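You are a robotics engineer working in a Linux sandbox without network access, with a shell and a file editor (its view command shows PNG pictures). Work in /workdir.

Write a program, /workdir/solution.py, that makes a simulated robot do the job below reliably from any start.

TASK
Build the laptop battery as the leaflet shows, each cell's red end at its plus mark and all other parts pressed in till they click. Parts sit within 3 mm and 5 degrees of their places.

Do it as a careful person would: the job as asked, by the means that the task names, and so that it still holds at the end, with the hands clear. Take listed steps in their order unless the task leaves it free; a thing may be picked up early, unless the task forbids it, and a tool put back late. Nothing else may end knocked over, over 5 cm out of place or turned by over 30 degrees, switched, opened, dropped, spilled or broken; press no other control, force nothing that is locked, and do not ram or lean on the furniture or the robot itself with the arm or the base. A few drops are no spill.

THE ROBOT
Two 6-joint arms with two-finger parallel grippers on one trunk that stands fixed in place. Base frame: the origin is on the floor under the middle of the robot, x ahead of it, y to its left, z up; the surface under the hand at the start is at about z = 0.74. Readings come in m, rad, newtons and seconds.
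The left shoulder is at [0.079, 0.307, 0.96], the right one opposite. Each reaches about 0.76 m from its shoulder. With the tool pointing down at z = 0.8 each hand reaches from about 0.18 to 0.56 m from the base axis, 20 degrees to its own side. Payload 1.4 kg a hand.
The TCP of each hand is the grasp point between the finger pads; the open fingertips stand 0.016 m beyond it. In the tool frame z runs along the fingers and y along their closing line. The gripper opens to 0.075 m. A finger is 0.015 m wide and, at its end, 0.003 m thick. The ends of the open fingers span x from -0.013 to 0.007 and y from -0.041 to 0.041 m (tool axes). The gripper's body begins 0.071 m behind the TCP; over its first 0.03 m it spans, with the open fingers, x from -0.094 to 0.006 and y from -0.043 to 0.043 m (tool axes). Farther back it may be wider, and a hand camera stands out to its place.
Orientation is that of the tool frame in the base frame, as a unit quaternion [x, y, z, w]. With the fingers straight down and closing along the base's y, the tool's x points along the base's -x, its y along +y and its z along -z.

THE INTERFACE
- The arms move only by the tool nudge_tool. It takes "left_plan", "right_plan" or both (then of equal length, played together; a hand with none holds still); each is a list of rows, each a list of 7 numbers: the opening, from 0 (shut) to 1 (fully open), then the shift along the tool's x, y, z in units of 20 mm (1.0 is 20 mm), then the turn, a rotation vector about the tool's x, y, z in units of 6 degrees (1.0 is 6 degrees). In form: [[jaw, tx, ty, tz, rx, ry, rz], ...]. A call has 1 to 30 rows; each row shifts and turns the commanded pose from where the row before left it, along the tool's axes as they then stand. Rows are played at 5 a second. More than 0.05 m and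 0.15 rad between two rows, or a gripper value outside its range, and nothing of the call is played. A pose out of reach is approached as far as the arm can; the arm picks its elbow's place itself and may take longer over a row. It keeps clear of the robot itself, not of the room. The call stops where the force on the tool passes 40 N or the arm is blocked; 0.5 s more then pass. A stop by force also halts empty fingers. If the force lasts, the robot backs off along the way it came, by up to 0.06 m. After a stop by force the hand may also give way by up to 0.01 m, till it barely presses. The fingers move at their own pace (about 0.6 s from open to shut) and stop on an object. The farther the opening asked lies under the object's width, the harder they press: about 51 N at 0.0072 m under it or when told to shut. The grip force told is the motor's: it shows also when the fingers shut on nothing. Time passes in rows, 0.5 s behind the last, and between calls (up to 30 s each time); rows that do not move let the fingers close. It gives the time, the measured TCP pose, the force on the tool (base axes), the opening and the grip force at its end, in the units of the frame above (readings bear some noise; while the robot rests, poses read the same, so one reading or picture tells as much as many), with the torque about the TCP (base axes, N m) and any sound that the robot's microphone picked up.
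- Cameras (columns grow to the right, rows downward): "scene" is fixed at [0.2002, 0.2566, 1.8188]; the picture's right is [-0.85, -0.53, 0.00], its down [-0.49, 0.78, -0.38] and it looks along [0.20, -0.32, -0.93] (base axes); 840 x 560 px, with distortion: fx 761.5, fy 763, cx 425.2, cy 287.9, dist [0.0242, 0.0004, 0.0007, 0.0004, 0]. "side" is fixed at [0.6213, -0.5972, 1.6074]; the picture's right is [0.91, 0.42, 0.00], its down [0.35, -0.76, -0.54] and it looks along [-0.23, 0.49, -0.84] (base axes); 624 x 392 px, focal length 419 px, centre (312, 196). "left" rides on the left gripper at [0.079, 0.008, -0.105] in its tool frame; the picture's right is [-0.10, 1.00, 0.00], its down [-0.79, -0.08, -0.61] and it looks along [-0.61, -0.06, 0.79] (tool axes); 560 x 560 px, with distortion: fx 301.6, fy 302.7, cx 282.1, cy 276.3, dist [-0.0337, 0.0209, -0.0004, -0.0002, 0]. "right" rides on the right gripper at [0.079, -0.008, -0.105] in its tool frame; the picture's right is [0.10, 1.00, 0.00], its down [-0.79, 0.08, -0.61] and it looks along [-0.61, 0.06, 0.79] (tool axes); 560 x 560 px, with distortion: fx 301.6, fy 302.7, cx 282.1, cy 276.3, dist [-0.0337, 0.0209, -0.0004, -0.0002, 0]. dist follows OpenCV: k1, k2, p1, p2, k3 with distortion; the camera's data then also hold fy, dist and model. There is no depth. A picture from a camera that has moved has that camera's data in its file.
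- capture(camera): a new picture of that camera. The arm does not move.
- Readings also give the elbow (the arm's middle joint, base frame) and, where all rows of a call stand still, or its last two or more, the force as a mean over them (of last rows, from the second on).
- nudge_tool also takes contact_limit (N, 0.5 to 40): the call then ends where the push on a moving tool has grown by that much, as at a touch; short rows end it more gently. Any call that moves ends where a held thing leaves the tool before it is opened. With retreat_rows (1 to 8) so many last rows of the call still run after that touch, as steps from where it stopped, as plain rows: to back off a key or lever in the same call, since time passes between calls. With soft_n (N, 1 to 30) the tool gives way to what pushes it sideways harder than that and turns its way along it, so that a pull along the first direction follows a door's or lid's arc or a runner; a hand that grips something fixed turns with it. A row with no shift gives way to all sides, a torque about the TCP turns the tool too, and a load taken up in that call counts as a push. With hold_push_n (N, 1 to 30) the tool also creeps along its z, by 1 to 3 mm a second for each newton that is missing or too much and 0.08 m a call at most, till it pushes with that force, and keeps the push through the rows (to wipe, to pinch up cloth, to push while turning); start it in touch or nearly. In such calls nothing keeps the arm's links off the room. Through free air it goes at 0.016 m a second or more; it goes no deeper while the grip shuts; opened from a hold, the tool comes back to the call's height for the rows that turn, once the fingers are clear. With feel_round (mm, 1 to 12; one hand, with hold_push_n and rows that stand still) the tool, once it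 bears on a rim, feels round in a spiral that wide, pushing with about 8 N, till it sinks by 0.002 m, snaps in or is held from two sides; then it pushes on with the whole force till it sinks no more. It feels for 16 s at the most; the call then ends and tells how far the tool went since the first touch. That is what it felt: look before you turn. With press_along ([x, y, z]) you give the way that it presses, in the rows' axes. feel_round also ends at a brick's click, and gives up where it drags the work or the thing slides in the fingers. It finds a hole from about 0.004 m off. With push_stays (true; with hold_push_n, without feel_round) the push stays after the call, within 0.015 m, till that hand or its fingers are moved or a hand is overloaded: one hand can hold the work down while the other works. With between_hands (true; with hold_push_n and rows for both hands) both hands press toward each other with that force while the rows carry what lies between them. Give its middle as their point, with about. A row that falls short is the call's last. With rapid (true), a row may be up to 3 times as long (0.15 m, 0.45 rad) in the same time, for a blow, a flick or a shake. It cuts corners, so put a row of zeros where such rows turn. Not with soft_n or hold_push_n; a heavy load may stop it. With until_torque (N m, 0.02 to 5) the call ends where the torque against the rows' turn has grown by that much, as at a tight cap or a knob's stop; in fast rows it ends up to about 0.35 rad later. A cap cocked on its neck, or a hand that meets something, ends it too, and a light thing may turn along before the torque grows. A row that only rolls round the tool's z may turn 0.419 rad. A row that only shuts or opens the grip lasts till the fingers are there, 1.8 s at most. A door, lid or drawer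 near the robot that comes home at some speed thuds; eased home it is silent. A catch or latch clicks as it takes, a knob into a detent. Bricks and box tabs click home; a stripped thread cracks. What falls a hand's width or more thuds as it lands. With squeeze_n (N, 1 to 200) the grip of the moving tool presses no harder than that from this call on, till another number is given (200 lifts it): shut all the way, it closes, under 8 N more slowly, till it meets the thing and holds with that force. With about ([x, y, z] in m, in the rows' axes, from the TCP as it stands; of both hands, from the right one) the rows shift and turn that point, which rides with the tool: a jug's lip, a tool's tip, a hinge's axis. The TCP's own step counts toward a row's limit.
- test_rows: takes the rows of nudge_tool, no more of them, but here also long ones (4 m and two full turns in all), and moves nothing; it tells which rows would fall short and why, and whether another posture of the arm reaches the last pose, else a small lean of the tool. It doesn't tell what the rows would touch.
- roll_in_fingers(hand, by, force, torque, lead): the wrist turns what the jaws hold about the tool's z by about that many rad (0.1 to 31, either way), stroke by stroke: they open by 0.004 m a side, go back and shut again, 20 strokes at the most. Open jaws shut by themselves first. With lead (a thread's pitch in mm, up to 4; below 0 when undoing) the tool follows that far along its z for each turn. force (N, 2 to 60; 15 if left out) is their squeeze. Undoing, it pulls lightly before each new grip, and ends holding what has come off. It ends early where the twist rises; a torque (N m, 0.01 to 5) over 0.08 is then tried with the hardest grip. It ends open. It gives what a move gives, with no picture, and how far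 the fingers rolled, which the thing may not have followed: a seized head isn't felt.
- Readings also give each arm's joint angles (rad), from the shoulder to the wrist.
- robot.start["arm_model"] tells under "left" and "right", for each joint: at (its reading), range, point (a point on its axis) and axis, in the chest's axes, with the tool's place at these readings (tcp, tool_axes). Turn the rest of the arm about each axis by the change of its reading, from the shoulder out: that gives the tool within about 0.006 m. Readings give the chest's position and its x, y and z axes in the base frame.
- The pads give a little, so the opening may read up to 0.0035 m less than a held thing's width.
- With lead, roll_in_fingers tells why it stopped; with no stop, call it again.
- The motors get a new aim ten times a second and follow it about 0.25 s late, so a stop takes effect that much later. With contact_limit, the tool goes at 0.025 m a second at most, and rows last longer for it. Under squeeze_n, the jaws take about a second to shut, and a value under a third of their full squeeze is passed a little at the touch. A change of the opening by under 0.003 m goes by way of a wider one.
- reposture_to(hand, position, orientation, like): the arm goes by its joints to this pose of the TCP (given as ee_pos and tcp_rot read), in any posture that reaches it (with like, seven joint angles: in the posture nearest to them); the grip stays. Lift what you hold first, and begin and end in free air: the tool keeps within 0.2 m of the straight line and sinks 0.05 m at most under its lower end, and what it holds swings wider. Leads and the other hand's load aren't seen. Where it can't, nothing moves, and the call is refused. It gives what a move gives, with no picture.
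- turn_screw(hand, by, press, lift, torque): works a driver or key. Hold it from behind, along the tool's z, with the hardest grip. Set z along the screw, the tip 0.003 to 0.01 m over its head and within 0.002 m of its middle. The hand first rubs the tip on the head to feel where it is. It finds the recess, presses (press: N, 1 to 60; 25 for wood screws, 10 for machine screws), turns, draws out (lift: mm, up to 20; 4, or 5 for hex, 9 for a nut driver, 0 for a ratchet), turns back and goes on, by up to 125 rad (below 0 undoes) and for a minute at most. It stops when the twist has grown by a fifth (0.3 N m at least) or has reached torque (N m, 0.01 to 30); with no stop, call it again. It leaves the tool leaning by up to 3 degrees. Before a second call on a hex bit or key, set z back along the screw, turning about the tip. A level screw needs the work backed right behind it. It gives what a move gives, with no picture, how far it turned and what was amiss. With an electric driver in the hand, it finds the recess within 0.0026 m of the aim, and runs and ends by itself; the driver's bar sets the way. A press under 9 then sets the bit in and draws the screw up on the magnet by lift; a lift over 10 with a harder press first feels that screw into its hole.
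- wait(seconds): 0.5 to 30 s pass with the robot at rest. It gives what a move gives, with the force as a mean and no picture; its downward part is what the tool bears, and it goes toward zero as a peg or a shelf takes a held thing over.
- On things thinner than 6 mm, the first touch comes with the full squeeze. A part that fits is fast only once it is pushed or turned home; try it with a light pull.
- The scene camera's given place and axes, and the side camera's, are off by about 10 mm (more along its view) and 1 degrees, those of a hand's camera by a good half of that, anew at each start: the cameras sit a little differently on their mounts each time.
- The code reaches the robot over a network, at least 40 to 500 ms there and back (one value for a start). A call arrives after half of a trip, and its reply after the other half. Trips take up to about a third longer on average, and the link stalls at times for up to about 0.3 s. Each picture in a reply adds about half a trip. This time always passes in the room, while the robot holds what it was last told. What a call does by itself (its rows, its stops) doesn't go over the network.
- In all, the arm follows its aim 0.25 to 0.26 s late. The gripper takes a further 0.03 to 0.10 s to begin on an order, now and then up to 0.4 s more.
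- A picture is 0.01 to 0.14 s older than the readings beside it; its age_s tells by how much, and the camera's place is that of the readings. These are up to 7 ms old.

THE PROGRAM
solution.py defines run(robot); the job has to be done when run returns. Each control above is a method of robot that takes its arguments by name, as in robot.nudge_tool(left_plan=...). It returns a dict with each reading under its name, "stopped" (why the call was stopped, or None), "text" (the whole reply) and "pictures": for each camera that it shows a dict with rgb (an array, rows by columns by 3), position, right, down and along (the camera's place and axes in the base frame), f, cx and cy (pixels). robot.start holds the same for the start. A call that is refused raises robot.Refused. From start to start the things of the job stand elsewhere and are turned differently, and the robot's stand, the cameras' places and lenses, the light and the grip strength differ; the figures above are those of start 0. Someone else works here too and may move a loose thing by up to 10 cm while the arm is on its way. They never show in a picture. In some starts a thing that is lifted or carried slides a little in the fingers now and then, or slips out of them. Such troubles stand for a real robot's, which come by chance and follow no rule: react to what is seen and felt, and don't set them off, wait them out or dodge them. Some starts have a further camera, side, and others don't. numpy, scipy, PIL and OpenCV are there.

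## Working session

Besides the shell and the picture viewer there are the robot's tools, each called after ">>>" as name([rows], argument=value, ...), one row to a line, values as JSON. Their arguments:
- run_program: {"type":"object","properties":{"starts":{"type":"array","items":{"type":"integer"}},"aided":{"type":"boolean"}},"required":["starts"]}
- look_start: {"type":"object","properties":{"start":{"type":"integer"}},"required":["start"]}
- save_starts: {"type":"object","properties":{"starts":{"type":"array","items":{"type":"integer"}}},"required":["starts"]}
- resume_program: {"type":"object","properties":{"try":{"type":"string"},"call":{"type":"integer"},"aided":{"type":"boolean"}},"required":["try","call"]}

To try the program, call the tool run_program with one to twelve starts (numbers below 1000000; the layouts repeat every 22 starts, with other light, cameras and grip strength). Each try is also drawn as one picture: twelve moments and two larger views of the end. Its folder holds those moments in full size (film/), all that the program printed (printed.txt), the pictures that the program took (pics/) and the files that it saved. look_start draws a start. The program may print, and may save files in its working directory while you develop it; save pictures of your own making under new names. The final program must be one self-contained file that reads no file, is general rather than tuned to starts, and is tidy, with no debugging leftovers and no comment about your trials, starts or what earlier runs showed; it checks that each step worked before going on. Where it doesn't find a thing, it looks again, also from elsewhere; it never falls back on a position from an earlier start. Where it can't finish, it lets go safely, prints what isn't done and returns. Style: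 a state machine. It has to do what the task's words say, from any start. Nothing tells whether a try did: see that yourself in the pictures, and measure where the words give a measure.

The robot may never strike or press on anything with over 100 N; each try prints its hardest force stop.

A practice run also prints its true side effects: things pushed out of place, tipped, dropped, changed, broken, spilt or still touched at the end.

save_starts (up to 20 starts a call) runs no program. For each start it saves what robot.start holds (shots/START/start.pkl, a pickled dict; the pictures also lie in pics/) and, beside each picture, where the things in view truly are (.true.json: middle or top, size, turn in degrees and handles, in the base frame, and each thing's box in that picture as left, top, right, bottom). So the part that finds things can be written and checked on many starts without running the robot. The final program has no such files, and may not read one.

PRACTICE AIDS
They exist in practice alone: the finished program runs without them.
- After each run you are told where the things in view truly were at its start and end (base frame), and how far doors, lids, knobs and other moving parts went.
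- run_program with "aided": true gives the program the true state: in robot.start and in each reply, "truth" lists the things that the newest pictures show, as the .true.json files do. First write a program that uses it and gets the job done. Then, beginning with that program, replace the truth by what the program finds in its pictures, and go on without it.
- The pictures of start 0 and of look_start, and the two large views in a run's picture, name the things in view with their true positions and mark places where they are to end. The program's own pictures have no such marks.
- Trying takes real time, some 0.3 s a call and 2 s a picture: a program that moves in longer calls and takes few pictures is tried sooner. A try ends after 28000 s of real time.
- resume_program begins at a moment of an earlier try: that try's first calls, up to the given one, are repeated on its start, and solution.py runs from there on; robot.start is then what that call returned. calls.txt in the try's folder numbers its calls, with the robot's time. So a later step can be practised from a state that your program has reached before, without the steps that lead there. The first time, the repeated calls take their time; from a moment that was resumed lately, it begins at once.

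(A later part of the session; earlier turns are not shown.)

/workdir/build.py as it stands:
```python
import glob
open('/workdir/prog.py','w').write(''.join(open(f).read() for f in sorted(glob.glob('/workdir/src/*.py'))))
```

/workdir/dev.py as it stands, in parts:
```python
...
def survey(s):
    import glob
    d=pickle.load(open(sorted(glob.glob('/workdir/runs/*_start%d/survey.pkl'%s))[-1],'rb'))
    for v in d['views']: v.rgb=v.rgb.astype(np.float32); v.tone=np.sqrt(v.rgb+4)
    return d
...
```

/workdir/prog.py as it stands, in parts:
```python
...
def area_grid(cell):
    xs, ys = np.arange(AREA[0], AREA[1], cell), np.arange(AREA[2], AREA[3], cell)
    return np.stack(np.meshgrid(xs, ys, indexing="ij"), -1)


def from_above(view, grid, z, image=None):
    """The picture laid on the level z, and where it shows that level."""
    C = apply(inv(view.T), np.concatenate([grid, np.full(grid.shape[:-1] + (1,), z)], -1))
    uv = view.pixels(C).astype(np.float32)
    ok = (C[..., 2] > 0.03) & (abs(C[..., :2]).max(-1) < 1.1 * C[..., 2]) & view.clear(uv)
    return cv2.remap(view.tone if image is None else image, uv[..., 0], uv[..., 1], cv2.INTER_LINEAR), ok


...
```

```bash
cd /workdir; cat src/g_cal.py src/h_arm.py
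```

```text
# ---------------------------------------------------------------- what the readings do not tell

class Estimate:
    """One Kalman filter for all that the hand cameras measure: both arms' faults and where things lie."""

    def __init__(self):
        self.x, self.P = np.zeros(0), np.zeros((0, 0))

    def add(self, deviations):
        old = len(self.x)
        self.x = np.r_[self.x, np.zeros(len(deviations))]
        self.P = np.pad(self.P, (0, len(deviations))) + np.diag(np.r_[np.zeros(old), deviations] ** 2)
        return slice(old, len(self.x))

    def share(self, spans, covariance):
        """Let several groups of values be off by one and the same amount."""
        for a in spans:
            for b in spans:
                self.P[a.start:a.start + 6, b.start:b.start + 6] += covariance

    def fade(self, span, keep, deviations):
        """Keep that share of some values, and let them vary by the deviations anew."""
        self.x[span] *= keep
        self.P[span] *= keep
        self.P[:, span] *= keep
        self.P[span, span] += np.diag(np.asarray(deviations) ** 2)

    def expect(self, arm, mark, noise):
        """How the mark's pose in the tool's frame changes with the values, and its covariance."""
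        arm.calibration.arrive(arm.q)
        H = np.zeros((6, len(self.x)))
        H[:, arm.calibration.span] = -arm.calibration.slope(arm.q, arm.side)
        H[:, mark.span] = carry(inv(arm.pose) @ pose(None, mark.pose[:3, 3]))[:, [0, 1, 5]]
        return H, H @ self.P @ H.T + Calibration.NOISE + noise

    def take(self, arm, mark, seen, information, noise=0):
        """Take in that the mark is seen at this pose in the tool's frame."""
        start = self.x.copy()
        for _ in range(3):
            H, S = self.expect(arm, mark, noise)
            miss = untwist(seen @ inv(mark.pose) @ arm.pose) + H @ (self.x - start)
            self.x = start + self.P @ H.T @ np.linalg.solve(S, miss)
        self.P = self.P - self.P @ H.T @ information @ np.linalg.solve(np.eye(6) + S @ information, H @ self.P)
        self.P = (self.P + self.P.T) / 2

    def observe(self, arm, view, mark, shapes, others, noise, least):
        """Fit shapes (posed in the mark's frame) to a hand's picture; take the result in if enough edges match."""
        tool, body, S = arm.pose, mark.pose, self.expect(arm, mark, noise)[1]
        view.T = tool @ arm.mount
        to_body = carry(inv(body) @ tool)
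        pixels = view.focal[0] * math.sqrt(np.trace((to_body @ S @ to_body.T)[:2, :2])) / gap(view.T, body)[0]
        reaches = [r for r in (24, 12, 6) if r < 6 * pixels + 3] + [3, 2]
        M, share, information = fit_motion(view, [(s, body @ T) for s, T in shapes], others, tool, S, reaches)
        if share >= least:
            self.take(arm, mark, inv(tool) @ M @ body, information, noise)
            view.T = arm.pose @ arm.mount
        return share


class Mark:
    """A thing that lies flat, in the filter: its shift and turn on its support."""

    def __init__(self, estimate):
        self.estimate, self.span, self.start = estimate, estimate.add(np.zeros(3)), np.eye(4)

    @property
    def pose(self):
        x, y, turn = self.estimate.x[self.span]
        return pose(rot_z(turn) @ self.start[:3, :3], self.start[:3, 3] + (x, y, 0))

    def put(self, T, shift, turn):
        self.start = T.copy()
        self.estimate.fade(self.span, 0.0, (shift, shift, turn))

    def loosen(self, shift, turn):
        self.estimate.fade(self.span, 1.0, (shift, shift, turn))


class Calibration:
    """Where the tool truly is at given joint readings.

    The rows of its values: the arm's stand, the tool's seat, and for each joint an offset, the sag under weight,
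    the backlash, a scale error, and a remainder that holds only near the present posture."""

    PRIOR = np.array([[3, 3, 3, 4, 4, 5], [1.5, 1.5, 1.5, 8, 8, 8], [15, 25, 25, 35, 35, 35],
                      [0.1, 2, 3, 15, 20, 1], [2, 2, 2, 2, 2, 2], [8, 8, 8, 8, 8, 8], [1, 1, 1.2, 2, 2, 2]]) * 1e-3
    MASSES = ((1, 1.2), (2, 1.0), (3, 0.45), (5, 0.9))
    NOISE = doubt(0.25, 0.25, 0.25, 0.1, 0.1, 0.1)

    def __init__(self, kinematics, estimate):
        self.kin = k = kinematics
        self.estimate, self.span = estimate, estimate.add(self.PRIOR.ravel())
        self.x[4] = -0.001
        self.centres = [(k.points[1] + k.points[2]) / 2, (k.points[2] + k.points[3]) / 2, k.points[4],
                        apply(k.tool, (-0.04, 0, -0.11))]
        self.usual_load = self.load(k.at)
        self.last = k.at

    @property
    def x(self):
        return self.estimate.x[self.span].reshape(7, 6)

    def load(self, q):
        """The torque of the arm's weight on each joint."""
        frames = np.array(self.kin.frames(q))
        axes = np.einsum("jab,jb->ja", frames[:, :3, :3], self.kin.axes)
        points = np.einsum("jab,jb->ja", frames[:, :3, :3], self.kin.points) + frames[:, :3, 3]
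        torque = np.zeros(6)
        for (link, mass), centre in zip(self.MASSES, self.centres):
            lever = apply(frames[link], centre) - points
            torque[:link + 1] += 9.81 * mass * (lever[:, 0] * axes[:, 1] - lever[:, 1] * axes[:, 0])[:link + 1]
        return torque

    def nearness(self, q):
        return math.exp(-np.linalg.norm(q - self.last) / 0.6)

    def factors(self, q, side):
        return np.array([np.ones(6), self.load(q) - self.usual_load, side, q - self.kin.at, np.full(6, self.nearness(q))])

    def true_pose(self, q, side):
        x = self.x
        return twist(x[0]) @ self.kin.forward(q + (x[2:] * self.factors(q, side)).sum(0)) @ twist(x[1])

    def as_read(self, T):
        """True poses, less the faults of the arm's stand and the tool's seat."""
        return inv(twist(self.x[0])) @ T @ inv(twist(self.x[1]))

    def readings(self, T, side):
        """The joint readings at which the tool truly is at T."""
        true = self.kin.inverse(self.as_read(T))
        q = true - self.x[2]
        for _ in range(2):
            q = true - (self.x[2:] * self.factors(q, side)).sum(0)
        return q

    def slope(self, q, side):
        """How the tool's pose (in its own axes) changes with each fault."""
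        factors = self.factors(q, side)
        true = q + (self.x[2:] * factors).sum(0)
        T = self.kin.forward(true)
        J = np.kron(np.eye(2), T[:3, :3].T) @ self.kin.jacobian(true)
        return np.hstack([carry(inv(T)), np.eye(6)] + [J * f for f in factors])

    def arrive(self, q):
        """Let the local remainder fade with the way travelled."""
        keep = self.nearness(q)
        self.estimate.fade(slice(self.span.stop - 6, self.span.stop), keep, math.sqrt(1 - keep ** 2) * self.PRIOR[6])
        self.last = q


class Friction:
    """How far the joints rest from their aims: a Kalman filter.

    For each joint an offset and a friction, both with a part that goes with the load; and a shift of the
    whole aim that wanders with the way commanded."""

    GUESS = np.array([[0, -1, -1.5, -0.5, 0, 0], [0, -0.1, 0, 0, 0, 0], [3.8, 6, 5.8, 6.3, 4.8, 5], [0, 1.05, 0.5, 0, 0, 0]]) * 1e-3
    PRIOR = np.array([[1, 2, 2, 1.5, 1, 1], [0, 0.3, 0.3, 1, 1, 0], [1, 2, 2, 1.5, 1, 1], [0, 0.3, 0.3, 1, 1, 0]]) * 1e-3
    SCATTER = np.array([1.0, 2.8, 2.0, 1.4, 2.0, 2.2]) * 1e-3
    WANDER, RANGE = 1.3 * MM, 25 * MM

    def __init__(self, calibration):
        self.kin, self.load = calibration.kin, calibration.load
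        self.x = np.r_[self.GUESS.ravel(), np.zeros(3)]
        self.P = np.diag(np.r_[self.PRIOR.ravel(), [self.WANDER] * 3] ** 2)

    def slope(self, q, way):
        load = self.load(q)
        return np.hstack([np.diag(f) for f in (np.ones(6), load, way, way * abs(load))]
                         + [-np.linalg.inv(self.kin.jacobian(q))[:, :3]])

    def lead(self, q, way):
        return self.slope(q, way) @ self.x

    def travel(self, distance):
        keep = np.r_[np.ones(24), [math.exp(-distance / self.RANGE)] * 3]
        self.x *= keep
        self.P = self.P * np.outer(keep, keep) + np.diag(1 - keep ** 2) * self.WANDER ** 2

    def learn(self, q, aim, way):
        """Take in where the joints came to rest; way is 0 for those that were not drawn along."""
        k = way != 0
        H = self.slope(q, way)[k]
        S = H @ self.P @ H.T + np.diag(self.SCATTER[k] ** 2)
        miss = (aim - q)[k] - H @ self.x
        if k.any() and miss @ np.linalg.solve(S, miss) < 30:
            gain = self.P @ H.T @ np.linalg.inv(S)
            self.x += gain @ miss
            self.P -= gain @ S @ gain.T


# ---------------------------------------------------------------- the arms

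class Jolt(Exception):
    """The robot stopped a move by itself."""


class Arm:
    """One arm. Its poses are true poses of the tool; calibration and friction turn them into rows."""

    STIFFNESS = np.array([80.0, 80.0, 80.0, 12.0, 12.0, 12.0])

    def __init__(self, robot, hand, estimate):
        start = robot.start
        self.robot, self.hand = robot, hand
        self.kin = Kinematics(start["arm_model"][hand], pose(np.array(start["chest axes"]).T, start["chest position"]))
        self.calibration = Calibration(self.kin, estimate)
        self.friction = Friction(self.calibration)
        self.told_mount = inv(self.kin.tool) @ View(start["pictures"][hand]).told
        self.mount, self.balance = self.told_mount, np.ones(3)
        self.q, self.side, self.way = self.kin.at.copy(), np.zeros(6), np.zeros(6)
        self.command = self.kin.tool.copy()
        self.jaw, self.opening = 1.0, start[hand + "_opening"]
        self.force, self.sounds = np.zeros(3), []

    @property
    def pose(self):
        return self.calibration.true_pose(self.q, self.side)

    def room(self, T):
        """How far (rad) the joints are from their limits at each of a stack of poses."""
        q = self.kin.solve(self.calibration.as_read(T))
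        return np.minimum(self.kin.room(q - self.calibration.x[2]), q[..., 2] - self.kin.low[2] + 0.05)

    def within_reach(self, T):
        """T, drawn toward the arm's base as far as it must be; None if that does not help."""
        inward = unit((self.kin.base - T[:3, 3]) * [1, 1, 0])
        poses = shifted(T, np.arange(0, 0.12, 0.005)[:, None] * inward)
        fine = self.room(poses) > 0.05
        return poses[fine.argmax()] if fine.any() else None

    def _take(self, q):
        self.side = np.clip(self.side + (q - self.q) / 0.003, -1, 1)
        self.q = q

    def _read(self, reply):
        """Take in a reply; place, orientation and joint angles together give finer angles than each alone."""
        q = np.array(reply[self.hand + "_joint angles"])[Kinematics.JOINTS]
        T = self.kin.forward(q)
        turn = Rotation.from_quat(reply[self.hand + "_tcp_rot"]).as_matrix() @ T[:3, :3].T
        weights = 1 / np.array([0.04 * MM] * 3 + [0.0007] * 3)
        J = self.kin.jacobian(q) * weights[:, None]
        miss = np.r_[reply[self.hand + "_ee_pos"] - T[:3, 3], rotvec(turn)] * weights
        self._take(q + np.linalg.solve(J.T @ J + np.eye(6) / 0.0004 ** 2, J.T @ miss))
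        self.opening, self.force = reply[self.hand + "_opening"], np.array(reply[self.hand + "_force"])
        self.sounds += [reply["heard"]] if reply.get("heard") else []

    def look(self):
        view = View(self.robot.capture(camera=self.hand)["pictures"][self.hand], self.balance)
        self._take(self.kin.inverse(view.told @ inv(self.told_mount)))
        view.T, view.hidden = self.pose @ self.mount, gripper_mask(view, self.mount, self.opening)
        return view

    def _rows_to(self, aim):
        start, goal, rows = self.command, self.kin.forward(aim), []
        distance, angle = gap(start, goal)
        count = max(1, math.ceil(max(distance / 0.045, angle / 0.14)))
        for k in range(count):
            T = blend(start, goal, (k + 1) / count)
            T[:3, 3] = np.round(T[:3, 3], 4)
            step = untwist(inv(self.command) @ T)
            rows.append([self.jaw] + (step[:3] / 0.02).tolist() + (step[3:] / (6 * DEGREE)).tolist())
            self.command = T
        self.friction.travel(distance)
        return rows

    def _send(self, rows):
        for first in range(0, len(rows), 30):
            reply = self.robot.nudge_tool(**{self.hand + "_plan": rows[first:first + 30]})
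            self._read(reply)
            if reply["stopped"]:
                self.let_be()
                raise Jolt(reply["stopped"])

    def let_be(self):
        """Set the command to where the tool is."""
        T = self.kin.forward(self.q)
        T[:3, 3] = np.round(T[:3, 3], 4)
        self._read(self.robot.reposture_to(hand=self.hand, position=T[:3, 3].tolist(),
                                           orientation=Rotation.from_matrix(T[:3, :3]).as_quat().tolist()))
        self.command, self.way = T, np.zeros(6)

    def play(self, goals, pushes=None):
        """Pass through these joint readings, leading each joint by its friction; pushes are forces to exert there."""
        start, at, rows = self.q, self.q, []
        drawn, turned = np.zeros(6), self.q
        for k, q in enumerate(goals):
            moves = abs(q - at) > 0.0007
            turned = np.where(moves & (np.sign(q - at) != drawn), at, turned)
            drawn, at = np.where(moves, np.sign(q - at), drawn), np.where(moves, q, at)
            self.way = np.where(drawn != 0, drawn, 0.6 * self.way)
            aim = q + self.friction.lead(q, self.way)
            if pushes is not None:
                aim += self.kin.jacobian(q)[:3].T @ pushes[k] / self.STIFFNESS
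            rows += self._rows_to(np.clip(aim, self.kin.low + 0.01, self.kin.high - 0.01))
        self._send(rows + [[self.jaw] + [0.0] * 6] * (1 + (abs(goals[-1] - start).max() > 0.15)))
        if pushes is None:
            self.friction.learn(self.q, self.kin.inverse(self.command), drawn * ((self.q - turned) * drawn > 0.002))

    def joints(self, poses):
        """The joint readings along a way of true poses."""
        q, side, out = self.q, self.side, []
        for T in poses:
            side = np.clip(side + (self.calibration.readings(T, side) - q) / 0.003, -1, 1)
            q = self.calibration.readings(T, side)
            out.append(q)
        return out

    def line(self, T, step=0.008, push=None):
        """A straight move that eases out; with push, it ends exerting that force and may meet things."""
        start = self.pose
        distance, angle = gap(start, T)
        count = math.ceil(max(distance / step, angle / 0.08)) + 1
        shares = [min(1.0, (k + 1) / max(count - 0.6, 1)) for k in range(count)]
        pushes = None if push is None else [np.zeros(3)] * (count - 1) + [np.asarray(push, float)]
        self.play(self.joints([blend(start, T, s) for s in shares]), pushes)

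    def swing(self, T, step=0.035):
        """A move by the joints that eases in and out."""
        goal = self.joints([T])[0]
        distance, angle = gap(self.pose, T)
        count = math.ceil(max(distance / step, angle / 0.12, abs(goal - self.q).max() / 0.12)) + 2
        speeds = np.minimum(np.minimum(np.arange(1, count + 1) / 2, np.arange(count, 0, -1) ** 2 / 6), 1)
        self.play([self.q + s * (goal - self.q) for s in np.cumsum(speeds) / speeds.sum()])

    def settle(self, T, allowed, point=(0.0, 0.0, TIP), tries=4):
        """Bring a point of the tool to its place at T, within the allowed shifts and turns (base axes).

        The wrist alone is finer than the whole arm, so it is used where it will do."""
        for attempt in range(tries + 1):
            now = self.pose
            miss = np.r_[apply(T, point) - apply(now, point), rotvec(T[:3, :3] @ now[:3, :3].T)] / allowed
            if abs(miss).max() < 1 or attempt == tries:
                return abs(miss).max() < 1
            J = carry(pose(None, now[:3, 3] - apply(now, point))) @ self.kin.jacobian(self.q) / allowed[:, None]
            step = np.r_[np.zeros(3), np.linalg.lstsq(J[:, 3:], miss, rcond=None)[0]]
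            if abs(miss - J @ step).max() > 0.9:
                step = np.linalg.solve(J, miss)
            self.play([self.q + step])

    def set_opening(self, opening):
        self.jaw = float(np.clip(opening / FULL_OPENING, 0, 1))
        self._send([[self.jaw] + [0.0] * 6] * 2)
```

```bash
cd /workdir; cat src/m_job.py dev.py solution.py
```

```text
# ---------------------------------------------------------------- the job

class GiveUp(Exception):
    """The job cannot be finished."""


HERE = np.eye(4)
SIDES = {"left": 1, "right": -1}
DRILL = (((-0.04, 0.06, 0.15), 0, 0), ((-0.01, 0.08, 0.08), -90, 0), ((0.0, 0.0, 0.06), -40, 10),
         ((0.0, 0.05, 0.06), 0, 20), ((0.0, 0.10, 0.07), 45, 0), ((0.0, 0.03, 0.06), -90, 20))


class Job:
    """The state machine. Each state is a method that returns the next state, or None at the end."""

    def __init__(self, robot):
        self.robot, self.estimate = robot, Estimate()
        self.arms = [Arm(robot, hand, self.estimate) for hand in ("left", "right")]
        self.estimate.share([arm.calibration.span for arm in self.arms], doubt(40, 40, 8, 0.3, 0.3, 5))
        self.jig, self.tray, self.mark = (Mark(self.estimate) for _ in range(3))
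        self.fitted, self.views = [], []

    def run(self, state):
        while state:
            state = state()

    # ------------------------------------------------------------ moving about

    def use(self, arm):
        """Work with this arm from now on, the other one parked."""
        if arm is not self.arm:
            self.park()
            self.arm = arm

    def park(self):
        side = SIDES[self.arm.hand]
        self.travel(pose(pointing(side * 35), (0.24, side * 0.43, TABLE_Z + 0.23)))

    def travel(self, T):
        if self.arm.pose[2, 3] < TABLE_Z + 0.14 and gap(self.arm.pose, T)[0] > 0.2:
            self.arm.swing(self.arm.within_reach(shifted(self.arm.pose, UP * 0.08)))
        self.arm.swing(T)

    def vantage(self, point, height, turn=0.0, ahead=1.0):
        """A pose from which the camera sees a point of the table from that height, as steeply as it can."""
        arm = self.arm
        roll, pitch = choices(np.arange(-90, 91, 15.0), np.arange(-20, 41, 5.0))
        R = pointing(np.angle(complex(*(point - arm.kin.base)[:2]), deg=True) + roll, pitch)
        sight = R @ arm.mount[:3, :3] @ [0.0, -0.35, 1.0]
        poses = pose(R, point + sight * height / sight[:, 2:] - R @ arm.mount[:3, 3])
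        cost = abs(pitch + 10) + 0.2 * abs(roll - turn) + 1e3 * (arm.room(poses) < 0.1) + 1e3 * (poses[:, 0, 3] > ahead)
        return poses[cost.argmin()] if cost.min() < 1e3 else None

    # ------------------------------------------------------------ looking

    def built(self):
        return [(TRAY, HERE)] + self.fitted

    def look(self, others=()):
        """A picture by the working hand, which also brings the tray's place and the calibration up to date."""
        view = self.arm.look()
        self.estimate.observe(self.arm, view, self.tray, self.built(), [(JIG, self.jig.pose), *others], 0, 0.45)
        on_jig = [(shape, self.tray.pose @ T) for shape, T in self.built()]
        self.estimate.observe(self.arm, view, self.jig, [(JIG, HERE)], [*on_jig, *others], 0, 0.45)
        return view

    def lock_on(self, guess, first):
        """Find the tray with the working hand's camera, from several places if need be."""
        arm = self.arm
        views = [View(self.robot.start["pictures"][arm.hand])]
        for turn, x, y, height in ((0, 0, 0, 0.3), (-25, 0, 0.05, 0.36), (25, 0.1, 0, 0.4), (0, -0.1, 0.1, 0.4), (0, 0, -0.1, 0.4)):
            T = self.vantage(guess + (x, SIDES[arm.hand] * y, 0), height, turn)
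            if T is None:
                continue
            self.travel(T)
            view = arm.look()
            views.append(view)
            arm.mount, share = fit_mount(views, arm.told_mount, arm.opening)
            view.T, view.hidden = arm.pose @ arm.mount, gripper_mask(view, arm.mount, arm.opening)
            if share < 0.5 or len(views) < 3:
                continue
            T, share = find_tray(view, 3.0)
            say("tray", arm.hand, share, T[:3, 3], yaw_of(T))
            if share > 0.55:
                if first:
                    self.jig.put(pose(rot_z(yaw_of(T)), (*T[:2, 3], TABLE_Z + TRAY_FLOOR)), 0, 0)
                    self.tray.put(self.jig.pose, 0.5 * MM, 0.2 * DEGREE)
                self.estimate.take(arm, self.jig, inv(arm.pose) @ T, np.linalg.inv(doubt(2, 2, 2, 0.7, 0.7, 0.7)))
                return
        raise GiveUp("the tray is not in sight")

    # ------------------------------------------------------------ states

    def survey(self):
        """Find the tray, calibrate each arm on it and look over the table."""
        T, share = find_tray(View(self.robot.start["pictures"]["scene"]), 0.7)
        say("scene", share, T[:3, 3])
        guess = np.r_[T[:2, 3] if share > 0.55 else (0.42, 0.0), TABLE_Z]
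        for first, arm in zip((True, False), self.arms[::-1]):
            self.use(arm)
            self.lock_on(guess, first)
            side, guess = SIDES[arm.hand], np.r_[self.jig.pose[:2, 3], TABLE_Z]
            balances = []
            for (x, y, z), yaw, pitch in DRILL:
                T = arm.within_reach(pose(pointing(side * yaw, pitch), guess + (x, side * y, z)))
                if T is not None:
                    arm.swing(T)
                    balances.append(colour_balance(self.look(), self.jig.pose))
            arm.balance = np.nanmedian(balances, 0)
            say("balance", arm.balance, np.nanstd(balances, 0))
            arm.swing(arm.within_reach(shifted(arm.pose, UP * 0.1)))
            rows = (-0.15, 0.0, 0.13, 0.25)
            for x, y in [(x, 0.1) for x in rows] + [(x, 0.3) for x in rows[::-1]]:
                T = self.vantage(guess + (x, side * y, 0), 0.28, ahead=guess[0] + 0.14)
                if T is not None:
                    self.travel(T)
                    self.views.append(self.look())
        return None


def say(*words):
    print(*words)


def run(robot):
    job = Job(robot)
    job.run(job.survey)
import sys; sys.path.insert(0,'/workdir'); exec(open('/workdir/build.py').read())
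import prog; from prog import *
import pickle
np.set_printoptions(precision=4,suppress=True,linewidth=160)
DOWN=np.diag([-1.,1,-1])
def tool(p,yaw=0,pitch=0,lean=0):
    return pose(pointing(yaw,pitch,lean),p)
NOM={'left':pose(rot([-0.4973,-0.548,1.6005]),[0.079,0.008,-0.1053]),'right':pose(rot([-0.5338,-0.4834,1.4137]),[0.079,-0.008,-0.1053])}
def overlay(v,bodies,scale=3,col=(255,255,0),gamma=0.6):
    im=cv2.resize((255*np.clip(v.rgb/255.,0,1)**gamma).astype(np.uint8),None,fx=scale,fy=scale,interpolation=cv2.INTER_CUBIC)
    for sh,T in bodies:
        X=apply(T,sh.edges(apply(inv(T),v.T[:3,3]))[0]); C=apply(inv(v.T),X); uv=v.pixels(C); k=np.nonzero(v.clear(uv)&(C[:,2]>0.02))[0]
        if len(k)==0: continue
        k=k[cast(v,bodies,C[k]/C[k,2:])[0]>C[k,2]-0.4*MM]
        for u in uv[k]: im[int((u[1]+.5)*scale),int((u[0]+.5)*scale)]=col
    return im
def sheet(ims,cols,name='v/a.png'):
    ims=list(ims)
    while len(ims)%cols: ims.append(ims[0]*0)
    cv2.imwrite('/workdir/'+name,np.vstack([np.hstack(ims[i:i+cols]) for i in range(0,len(ims),cols)])[...,::-1])
def shapefit(par,build,views,Ts,reaches,spread=None,fixed=(),others=None):
    from scipy.spatial import cKDTree
    keys=[k for k in par if k not in fixed]; x=np.array([par[k] for k in keys],float)
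    for it,rng in enumerate(reaches):
        mk=lambda x:build({**par,**dict(zip(keys,x))})
        sh=Shape(mk(x)); b0=np.array([s[1:] for s in mk(x)],float).reshape(-1,3,2); dX=[]
        for j in range(len(x)):
            b=(np.sort(np.array([s[1:] for s in mk(x+np.eye(len(x))[j]*0.01)],float).reshape(-1,3,2),2)-np.sort(b0,2))/0.01*MM
            dX.append(b[sh.solid,:,0]+sh.share*(b[...,1]-b[...,0])[sh.solid])
        dX=np.array(dX); tree=cKDTree(sh.points); Js=[];Ss=[];Ms=[];shs=[]
        for n,v in enumerate(views):
            ot=others[n] if others else []
            if spread is not None and it>0:
                M,s_,_=fit_motion(v,[(sh,Ts[n])],ot,Ts[n],spread,[2,2]); Ts[n]=M@Ts[n]; shs.append(s_)
            f=edge_matches(v,[(sh,Ts[n])],ot,rng,it>1,most=3000)
            if f is None: continue
            X,nr,shift,merit=f; k=tree.query(apply(inv(Ts[n]),X))[1]; uv=v.project(X)
            G=np.stack([((v.project(X+e*1e-5)-uv)*nr).sum(1)/1e-5 for e in Ts[n][:3,:3].T],1)
            Js.append(np.einsum('pkc,kc->kp',dX[:,k],G)); Ss.append(shift); Ms.append(merit)
        J=np.vstack(Js); S=np.vstack(Ss); Mt=np.vstack(Ms); d=np.zeros(len(x))
        for width in np.geomspace(rng/1.5,0.6,10):
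            w=Mt*np.exp(-0.5*((S-(J@d)[:,None])/width)**2); w/=w.sum(1,keepdims=True)+0.15
            H=(J*w.sum(1)[:,None]).T@J+np.eye(len(x))*2; d=np.linalg.solve(H,J.T@(w*S).sum(1))
        x+=d; it==len(reaches)-1 and print(len(J),round(w.sum(1).mean(),3),np.round(shs,2))
    out={**par,**{k:round(float(a),2) for k,a in zip(keys,x)}}; print(out); return out
class Rec:
    "records all replies for offline replay"
    def __init__(s,robot): s._r=robot; s.start=robot.start; s.Refused=robot.Refused; s.f=open('rec.pkl','wb'); s.n=0; s.last=robot.start; s._put('start',{},robot.start)
    def _put(s,name,kw,r):
        r=dict(r)
        if r.get('pictures'): r['pictures']={k:{**p,'rgb':cv2.imencode('.png',np.ascontiguousarray(p['rgb']),[cv2.IMWRITE_PNG_COMPRESSION,1])[1]} for k,p in r['pictures'].items()}
        pickle.dump((name,kw,r),s.f); s.f.flush()
    def __getattr__(s,name):
        def call(**kw):
            r=getattr(s._r,name)(**kw); s.n+=1; s._put(name,kw,r); s.last=r; return r
        return call
def records(run):
    import glob
    f=open(glob.glob('/workdir/runs/%s*/rec.pkl'%run)[0],'rb')
    while True:
        try: name,kw,r=pickle.load(f)
        except (EOFError,pickle.UnpicklingError): return
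        if r.get('pictures'): r['pictures']={k:{**p,'rgb':cv2.imdecode(p['rgb'],1)} for k,p in r['pictures'].items()}
        yield name,kw,r
def mmdeg(T): return (untwist(T)*[1000,1000,1000,57.3,57.3,57.3]).round(2)
def survey(s):
    import glob
    d=pickle.load(open(sorted(glob.glob('/workdir/runs/*_start%d/survey.pkl'%s))[-1],'rb'))
    for v in d['views']: v.rgb=v.rgb.astype(np.float32); v.tone=np.sqrt(v.rgb+4)
    return d
def u8(v): return np.clip(v.rgb,0,255).astype(np.uint8)
exec(open('/workdir/dev.py').read())
def run(robot):
    robot=Rec(robot); job=Job(robot); log=open('log.txt','w'); prog.say=lambda *a:print(*a,file=log,flush=True); t0=time.time()
    job.run(job.survey)
    for v in job.views: v.tone=None; v.rgb=v.rgb.astype(np.float16)
    pickle.dump(dict(views=job.views,jig=job.jig.pose,tray=job.tray.pose,mounts=[a.mount for a in job.arms],cal=[a.calibration.x for a in job.arms]),open('survey.pkl','wb')); print(len(job.views),time.time()-t0,time.process_time())
```

```bash
cd /workdir; cat exp2.py; cat t4.py t5.py; ls runs start0 start0/pics shots/0 shots/0/pics
```

```text
exec(open('/workdir/dev.py').read())
class W: pass
w=W(); w.n=0; w.fitted=[]; I4=np.eye(4)
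FINE=np.r_[0.5*MM,0.5*MM,1.2*MM,0.7*DEGREE,0.7*DEGREE,0.3*DEGREE]
def shot(v,bodies,name):
    w.n+=1; cv2.imwrite('o%03d_%s.png'%(w.n,name),overlay(v,bodies,3)[150:1350,240:1440,::-1])
def built(): return [(TRAY,w.tray.pose)]+[(s,w.tray.pose@T) for s,T in w.fitted]
def see_tray(A,v,others=()):
    T=A.pose; a=w.E.observe(A,v,w.tray,[(TRAY,I4)]+w.fitted,[(JIG,w.jig.pose)]+list(others),0,0.45)
    b=w.E.observe(A,v,w.jig,[(JIG,I4)],built()+list(others),0,0.45)
    return 'tray %.2f jig %.2f'%(a,b),mmdeg(inv(T)@A.pose),mmdeg(inv(w.jig.pose)@w.tray.pose)[[0,1,5]]
def setup(robot,hands,at=(0.452,-0.099)):
    w.E=Estimate(); w.tray,w.jig,w.part=Mark(w.E),Mark(w.E),Mark(w.E); T=pose(None,[*at,TABLE_Z+TRAY_FLOOR]); w.jig.put(T,0,0); w.tray.put(T,0.3*MM,0.1*DEGREE); arms=[]
    for h in hands:
        A=Arm(robot,h,w.E); A.mount,ok=fit_mount([View(robot.start['pictures'][h])],A.told_mount,A.opening); arms.append(A); A.home=A.pose
        s=1 if h=='left' else -1
        for p,yaw,pitch in (([.40,-.1+s*.06,.90],0,0),([.44,-.1+s*.08,.83],-s*90,0),([.45,-.1,.80],-s*40,10),([.45,-.1+s*.05,.80],0,20),([.45,-.1+s*.12,.81],s*60,0),([.45,-.1+s*.04,.80],-s*90,20)):
            T=tool(p,yaw,pitch)
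            if A.kin.solve(T)[1]<0.1: continue
            A.swing(T); print(*see_tray(A,A.look()))
        if h!=hands[-1]: A.swing(shifted(A.pose,[0,0,.1])); A.swing(A.home)
    return arms
def grasp_for(kind,pitch=0,lift=9.5,flip=False):
    R=tool([0,0,0],180*flip,pitch)[:3,:3]; corners=np.array([[7,0,16],[-3.9,0,16]])*MM@R.T; mid=np.array([1,0,13])*MM@R.T
    return pose(R,[-mid[0],0,-kind.size[2]/2+lift*MM-corners[:,2].min()])
def locate(A,kind):
    v=A.look(); see_tray(A,v); P=w.part.pose; ray=unit((inv(A.pose)@P)[:3,3]-A.mount[:3,3]); C=carry(inv(A.pose)@P)
    N=C@doubt(.1,.1,.1,1.5,1.5,.5)@C.T; N[:3,:3]+=np.outer(ray,ray)*(3*MM)**2; T=A.pose
    share=w.E.observe(A,v,w.part,[(kind.shape,I4)],[],N,0.4); P=w.part.pose
    print('  locate',round(share,2),(P[:3,3]*1000).round(1),np.degrees(yaw_of(P)).round(1),'tool',(A.pose-T)[:3,3].round(4)*1e3); shot(v,[(kind.shape,P)],'locate'); return P
def in_hand(A,v,kind,G):
    P=A.pose@inv(G); v.T=A.pose@A.mount
    M,share,info=fit_motion(v,[(kind.shape,P)],[],P,doubt(1.5,.3,.05,.1,.05,.3),[6,3,2]); G2=inv(M@P)@A.pose
    print('  in hand',round(share,2),mmdeg(inv(P)@M@P)); return G2
def pick(A,kind,xy,yaw,G,z=0,wide=12):
    P=pose(rot_z(np.radians(yaw)),[*xy,TABLE_Z+z+kind.size[2]/2]); A.jaw=min(1,(kind.size[1]+wide*MM)/FULL_OPENING); w.part.put(P,5*MM,5*DEGREE)
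    if A.pose[2,3]<0.82: A.line(shifted(A.pose,[0,0,0.04]),0.02)
    A.swing(shifted(P@G,[0,0,0.06])); P=locate(A,kind)
    A.line(shifted(P@G,[0,0,0.014])); P=locate(A,kind)
    A.line(P@G,0.005); A.settle(P@G,FINE*[2,2,.8,1.5,1.5,3]); P=locate(A,kind); A.set_opening(0); print('  grip',A.opening,mmdeg(inv(P@G)@A.pose))
    Z=inv(A.pose)@P; Z=pose(rot([0,math.atan2(*(Z[:3,:3]@G[:3,:3])[[0,2],2]),0])@G[:3,:3].T,Z[:3,3]*[1,0,1]); G=inv(Z)
    A.line(shifted(A.pose,[0,0,0.04])); v=A.look(); G=in_hand(A,v,kind,G); shot(v,[(kind.shape,A.pose@inv(G))],'held'); return G
def tru(A,goal):
    t=[t for t in A.robot.last.get('truth',[]) if np.linalg.norm(t['centre'][:2]-goal[:2,3])<0.012]
    return [(x['centre'],x['yaw'],x['tilt']) for x in t]
def report(A,G,goal,tag):
    print('  ',tag,mmdeg(inv(goal)@A.pose@inv(G)).round(1),A.force,A.sounds or '',*tru(A,goal)); A.sounds=[]
def hold(A,T,f,n=2): A.play(A.joints([T])*n,[np.array([0,0,-f])]*n)
def height(A,G,goal): return (A.pose@inv(G))[2,3]-goal[2,3]
def rub(A,G,goal,axis,reach=3*MM,weight=2.5):
    landed=height(A,G,goal); off=lambda:((A.pose@inv(G))[:3,3]-goal[:3,3])@axis
    first=-np.sign(off()); f=0.6
    for s in (first,-first):
        for _ in range(8):
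            aim=shifted(goal,axis*(off()+s*MM)+UP*(landed-0.001))@G
            A.play(A.joints([blend(A.pose,aim,k) for k in (0.5,1)]),[axis*s*f*k-UP*weight for k in (0.7,1)]); report(A,G,goal,'rub %.1f'%(s*f))
            if height(A,G,goal)<landed-1.8*MM: return True
            if s*off()>reach: break
            f+=0.4
        f=max(0.6,f-0.8)
    return False
def spot(kind,x,y,yaw,z=0): return pose(rot_z(np.radians(yaw)),[x*MM,y*MM,z*MM+kind.size[2]/2])
def over(A,k,G,L,rim):
    A.swing(shifted(w.tray.pose@L@G,[0,0,rim+0.022]))
    for h in (0.006,None):
        v=A.look(); print('  ',*see_tray(A,v,[(k.shape,A.pose@inv(G))])); goal=w.tray.pose@L
        if h: A.line(shifted(goal@G,[0,0,rim+h]),0.006)
    shot(v,built()+[(JIG,w.jig.pose),(k.shape,A.pose@inv(G))],'over'); return goal
def land(A,G,goal,rim,off=(0,0,0),deep=4*MM):
    g=shifted(goal,off); A.line(shifted(g@G,[0,0,rim+2.5*MM]),0.004)
    A.settle(shifted(g@G,[0,0,rim+2.0*MM]),FINE,inv(G)[:3,3],3); report(A,G,goal,'settled')
    A.line(shifted(g@G,[0,0,rim-deep]),0.003,push=(0,0,0)); report(A,G,goal,'landed'); w.tray.loosen(1.5*MM,0.6*DEGREE); return height(A,G,goal)<rim-1.8*MM
def tap(A,k,goal,R,at=(0,0),forces=(4,8,12)):
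    top=goal@pose(None,[at[0],at[1],k.size[2]/2]); T=pose(R,top[:3,3]-R@[1.5*MM,0,TIP]); G=inv(goal)@T
    A.line(shifted(T,[0,0,0.008])); A.set_opening(0); A.line(T,0.003,push=(0,0,-1))
    for f in forces+(4,0): hold(A,T,f); report(A,G,goal,'tap %d'%f)
    A.line(shifted(T,[0,0,0.02])); report(A,G,goal,'up')
def fit(A,k,G,L,rim,axis,stop=0,do_tap=True,wide=4):
    goal=over(A,k,G,L,rim)
    if not land(A,G,goal,rim): rub(A,G,goal,np.array(axis,float))
    here=(A.pose@inv(G))[:3,3]-goal[:3,3]; goal=shifted(goal,here*[1,1,0]*0.5)
    A.line(shifted(goal@G,[0,0,stop]),0.003,push=(0,0,-1.5)); report(A,G,goal,'down')
    A.set_opening(k.size[1]+wide*MM); report(A,G,goal,'open'); A.line(shifted(A.pose,[0,0,0.018])); report(A,G,goal,'off')
    v=A.look(); w.fitted.append((k.shape,L)); print('  ',*see_tray(A,v)); shot(v,built(),'left')
    if do_tap: tap(A,k,w.tray.pose@L,A.pose[:3,:3])
def grasp2(kind,turn=0,pitch=0,lean=0,along=0,lift=9.5):
    R=tool([0,0,0],turn,pitch,lean)[:3,:3]; half=kind.size[1]/2
    corners=np.array([[x*MM,y,TIP] for x in (7,-3.9) for y in (-half,half)])@R.T; mid=np.array([1,0,13])*MM@R.T
    return pose(R,[along-mid[0],-mid[1],-kind.size[2]/2+lift*MM-corners[:,2].min()])
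def allt(A,name): return [(x['centre'],x['yaw'],x['tilt']) for x in A.robot.last.get('truth',[]) if name in x['name']]
exec(open('dev.py').read())
import json,glob
def things(s):
    out={}
    for f in glob.glob('shots/%d/pics/*.true.json'%s):
        t=json.load(open(f)); t=t if isinstance(t,list) else [v for v in t.values() if isinstance(v,list)][0]
        for x in t: out[(x['name'],tuple(x['centre']))]=x
    return list(out.values())
def kins(s):
    st=pickle.load(open('shots/%d/start.pkl'%s,'rb'))
    return {h:Kinematics(st['arm_model'][h],pose(np.array(st['chest axes']).T,st['chest position'])) for h in ('left','right')}
if __name__=='__main__':
  for s in range(22):
    K=kins(s); line=[]
    for t in things(s):
        sz=t['size']; yaw=t['yaw']+(90 if sz[1]>sz[0] else 0); L=max(sz[:2]); best=None
        for h in K:
            for ax in (0,90) if L<0.07 else (0,):
                for flip in (0,180):
                    for pitch in range(-60,61,5):
                        for off in ([0] if L<0.1 else [0,-.03,.03,-.06,.06]):
                            R=tool([0,0,0],yaw+ax+flip,pitch)[:3,:3]; p=np.array(t['centre'])*[1,1,0]+[0,0,0.746]+off*rot_z(np.radians(yaw))[:,0]-R@[0.002,0,0.016]
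                            if min(K[h].solve(pose(R,p))[1],K[h].solve(pose(R,p+[0,0,0.03]))[1])>0.08:
                                c=abs(pitch)+ax*0.1+abs(off)*100
                                if best is None or c<best[0]: best=(c,h[0],ax,pitch,off)
        if best is None or best[0]>0 or 'lid' in t['name']: line.append('%s(%.2f,%.2f,%d)%s'%(t['name'].split()[-1],*t['centre'][:2],yaw,best and best[1:]))
    print(s,len(things(s)),' '.join(line))
exec(open('t4.py').read().split("if __name__")[0])
import itertools
trays=pickle.load(open('trays.pkl','rb'))
for s in range(22):
    K=kins(s); line=[]
    for t in things(s):
        sz=t['size']; yaw=t['yaw']+(90 if sz[1]>sz[0] else 0); L=max(sz[:2]); best=None
        lid=L>0.1
        if not lid and min(np.hypot(t['centre'][0]-.06,abs(t['centre'][1])-.3),9)<0.6: continue
        opts=[(0,m,l) for m in range(-30,31,5) for l in (-5,0,5)]+([(90,m,l) for m in (-6,0,6) for l in (-5,0,5)] if L<0.07 else [])
        C=np.array([(ax,m,l,f,p,o) for (ax,m,l) in opts for f in (0,180) for p in range(-54,55,3) for o in ([0,-.05,.05,-.1,.1] if lid else [0])])
        R=(Rotation.from_euler('z',yaw+C[:,0]+C[:,1]+C[:,3],degrees=True)*Rotation.from_euler('y',-C[:,4],degrees=True)*Rotation.from_euler('x',C[:,2],degrees=True)).as_matrix()@DOWN
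        T=np.tile(np.eye(4),(len(C),1,1)); T[:,:3,:3]=R; T[:,:3,3]=np.array(t['centre'])*[1,1,0]+[0,0,0.747]+C[:,5:6]*rot_z(np.radians(yaw))[:,0]-R@[0.002,0,0.016]
        U=T.copy(); U[:,2,3]+=0.03
        for h in K:
            ok=np.minimum(K[h].solve(T)[1],K[h].solve(U)[1])>0.15
            c=np.where(ok,abs(C[:,4])*0.3+np.maximum(abs(C[:,4])-42,0)*3+abs(C[:,1])*(1.5 if lid else 0.3)+abs(C[:,2])+abs(C[:,5])*100+C[:,0]*0.05,1e9); i=c.argmin()
            if best is None or c[i]<best[0]: best=(c[i],h[0],C[i])
        line.append('%s(%.2f,%.2f) %s '%(t['name'].split()[-1],*t['centre'][:2],best[1])+('ax%d mis%d lean%d f%d p%d o%.2f'%tuple(best[2]) if best[0]<1e8 else 'NONE'))
    print(s,' | '.join(line))
runs:
002_start1
004_start0
005_start0
006_start0
007_start0
008_start0
009_start0
010_start0
011_start0
012_start0
013_start0
014_start0
015_start0
016_start0
017_start0
018_start0
019_start0
020_start2
020_start7
021_start1
021_start11
021_start13
021_start16
021_start5
021_start9

shots/0:
pics
start.pkl

shots/0/pics:
000_left.json
000_left.png
000_left.true.json
000_right.json
000_right.png
000_right.true.json
000_scene.json
000_scene.png
000_scene.true.json
000_side.json
000_side.png
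000_side.true.json

start0:
pics

start0/pics:
000_left.json
000_left.png
000_right.json
000_right.png
000_scene.json
000_scene.png
000_side.json
000_side.png
```

View /workdir/start0/pics/000_scene.png

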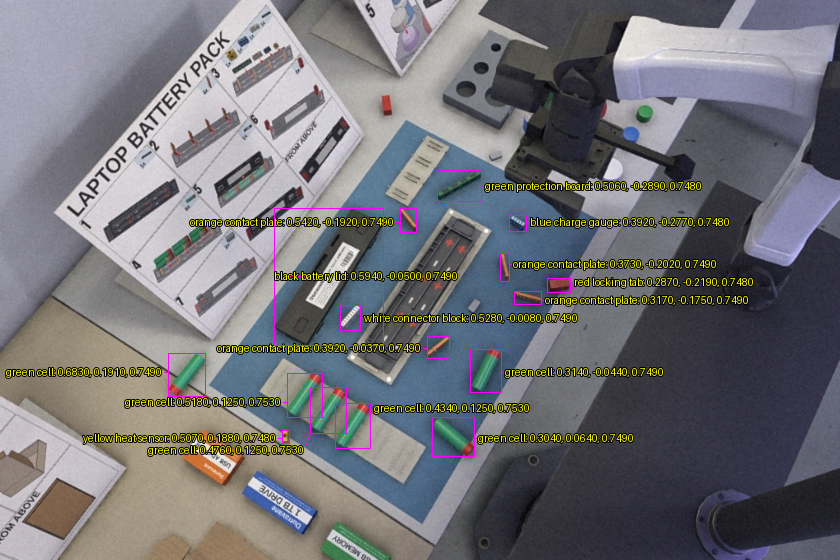

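```bash
cd /workdir; export OMP_NUM_THREADS=1; cat > t7.py <<'E'
exec(open('t4.py').read().split("if __name__")[0])
s=int(sys.argv[1]); d=survey(s)
cell=0.001; grid=area_grid(cell); acc=[]
best=np.zeros(grid.shape[:2]); im=np.zeros(grid.shape[:2]+(3,))
for v in d['views']:
    top,ok=from_above(v,grid,TABLE_Z+0.004,v.rgb)
    P=np.concatenate([grid,np.full(grid.shape[:2]+(1,),TABLE_Z)],-1)
    r=v.T[:3,3]-P; dist=np.linalg.norm(r,axis=-1); w=ok*(r[...,2]/dist)**4/dist
    k=w>best; im[k]=top[k]; best[k]=w[k]
im=np.clip(im,0,255).astype(np.uint8)[::-1,::-1]
cv2.imwrite('v/a.png',cv2.resize(im,None,fx=1.4,fy=1.4)[...,::-1]); print(len(d['views']),d['jig'][:3,3])
E
python t7.py 9
```

```text
16 [ 0.4221 -0.035   0.7494]
```

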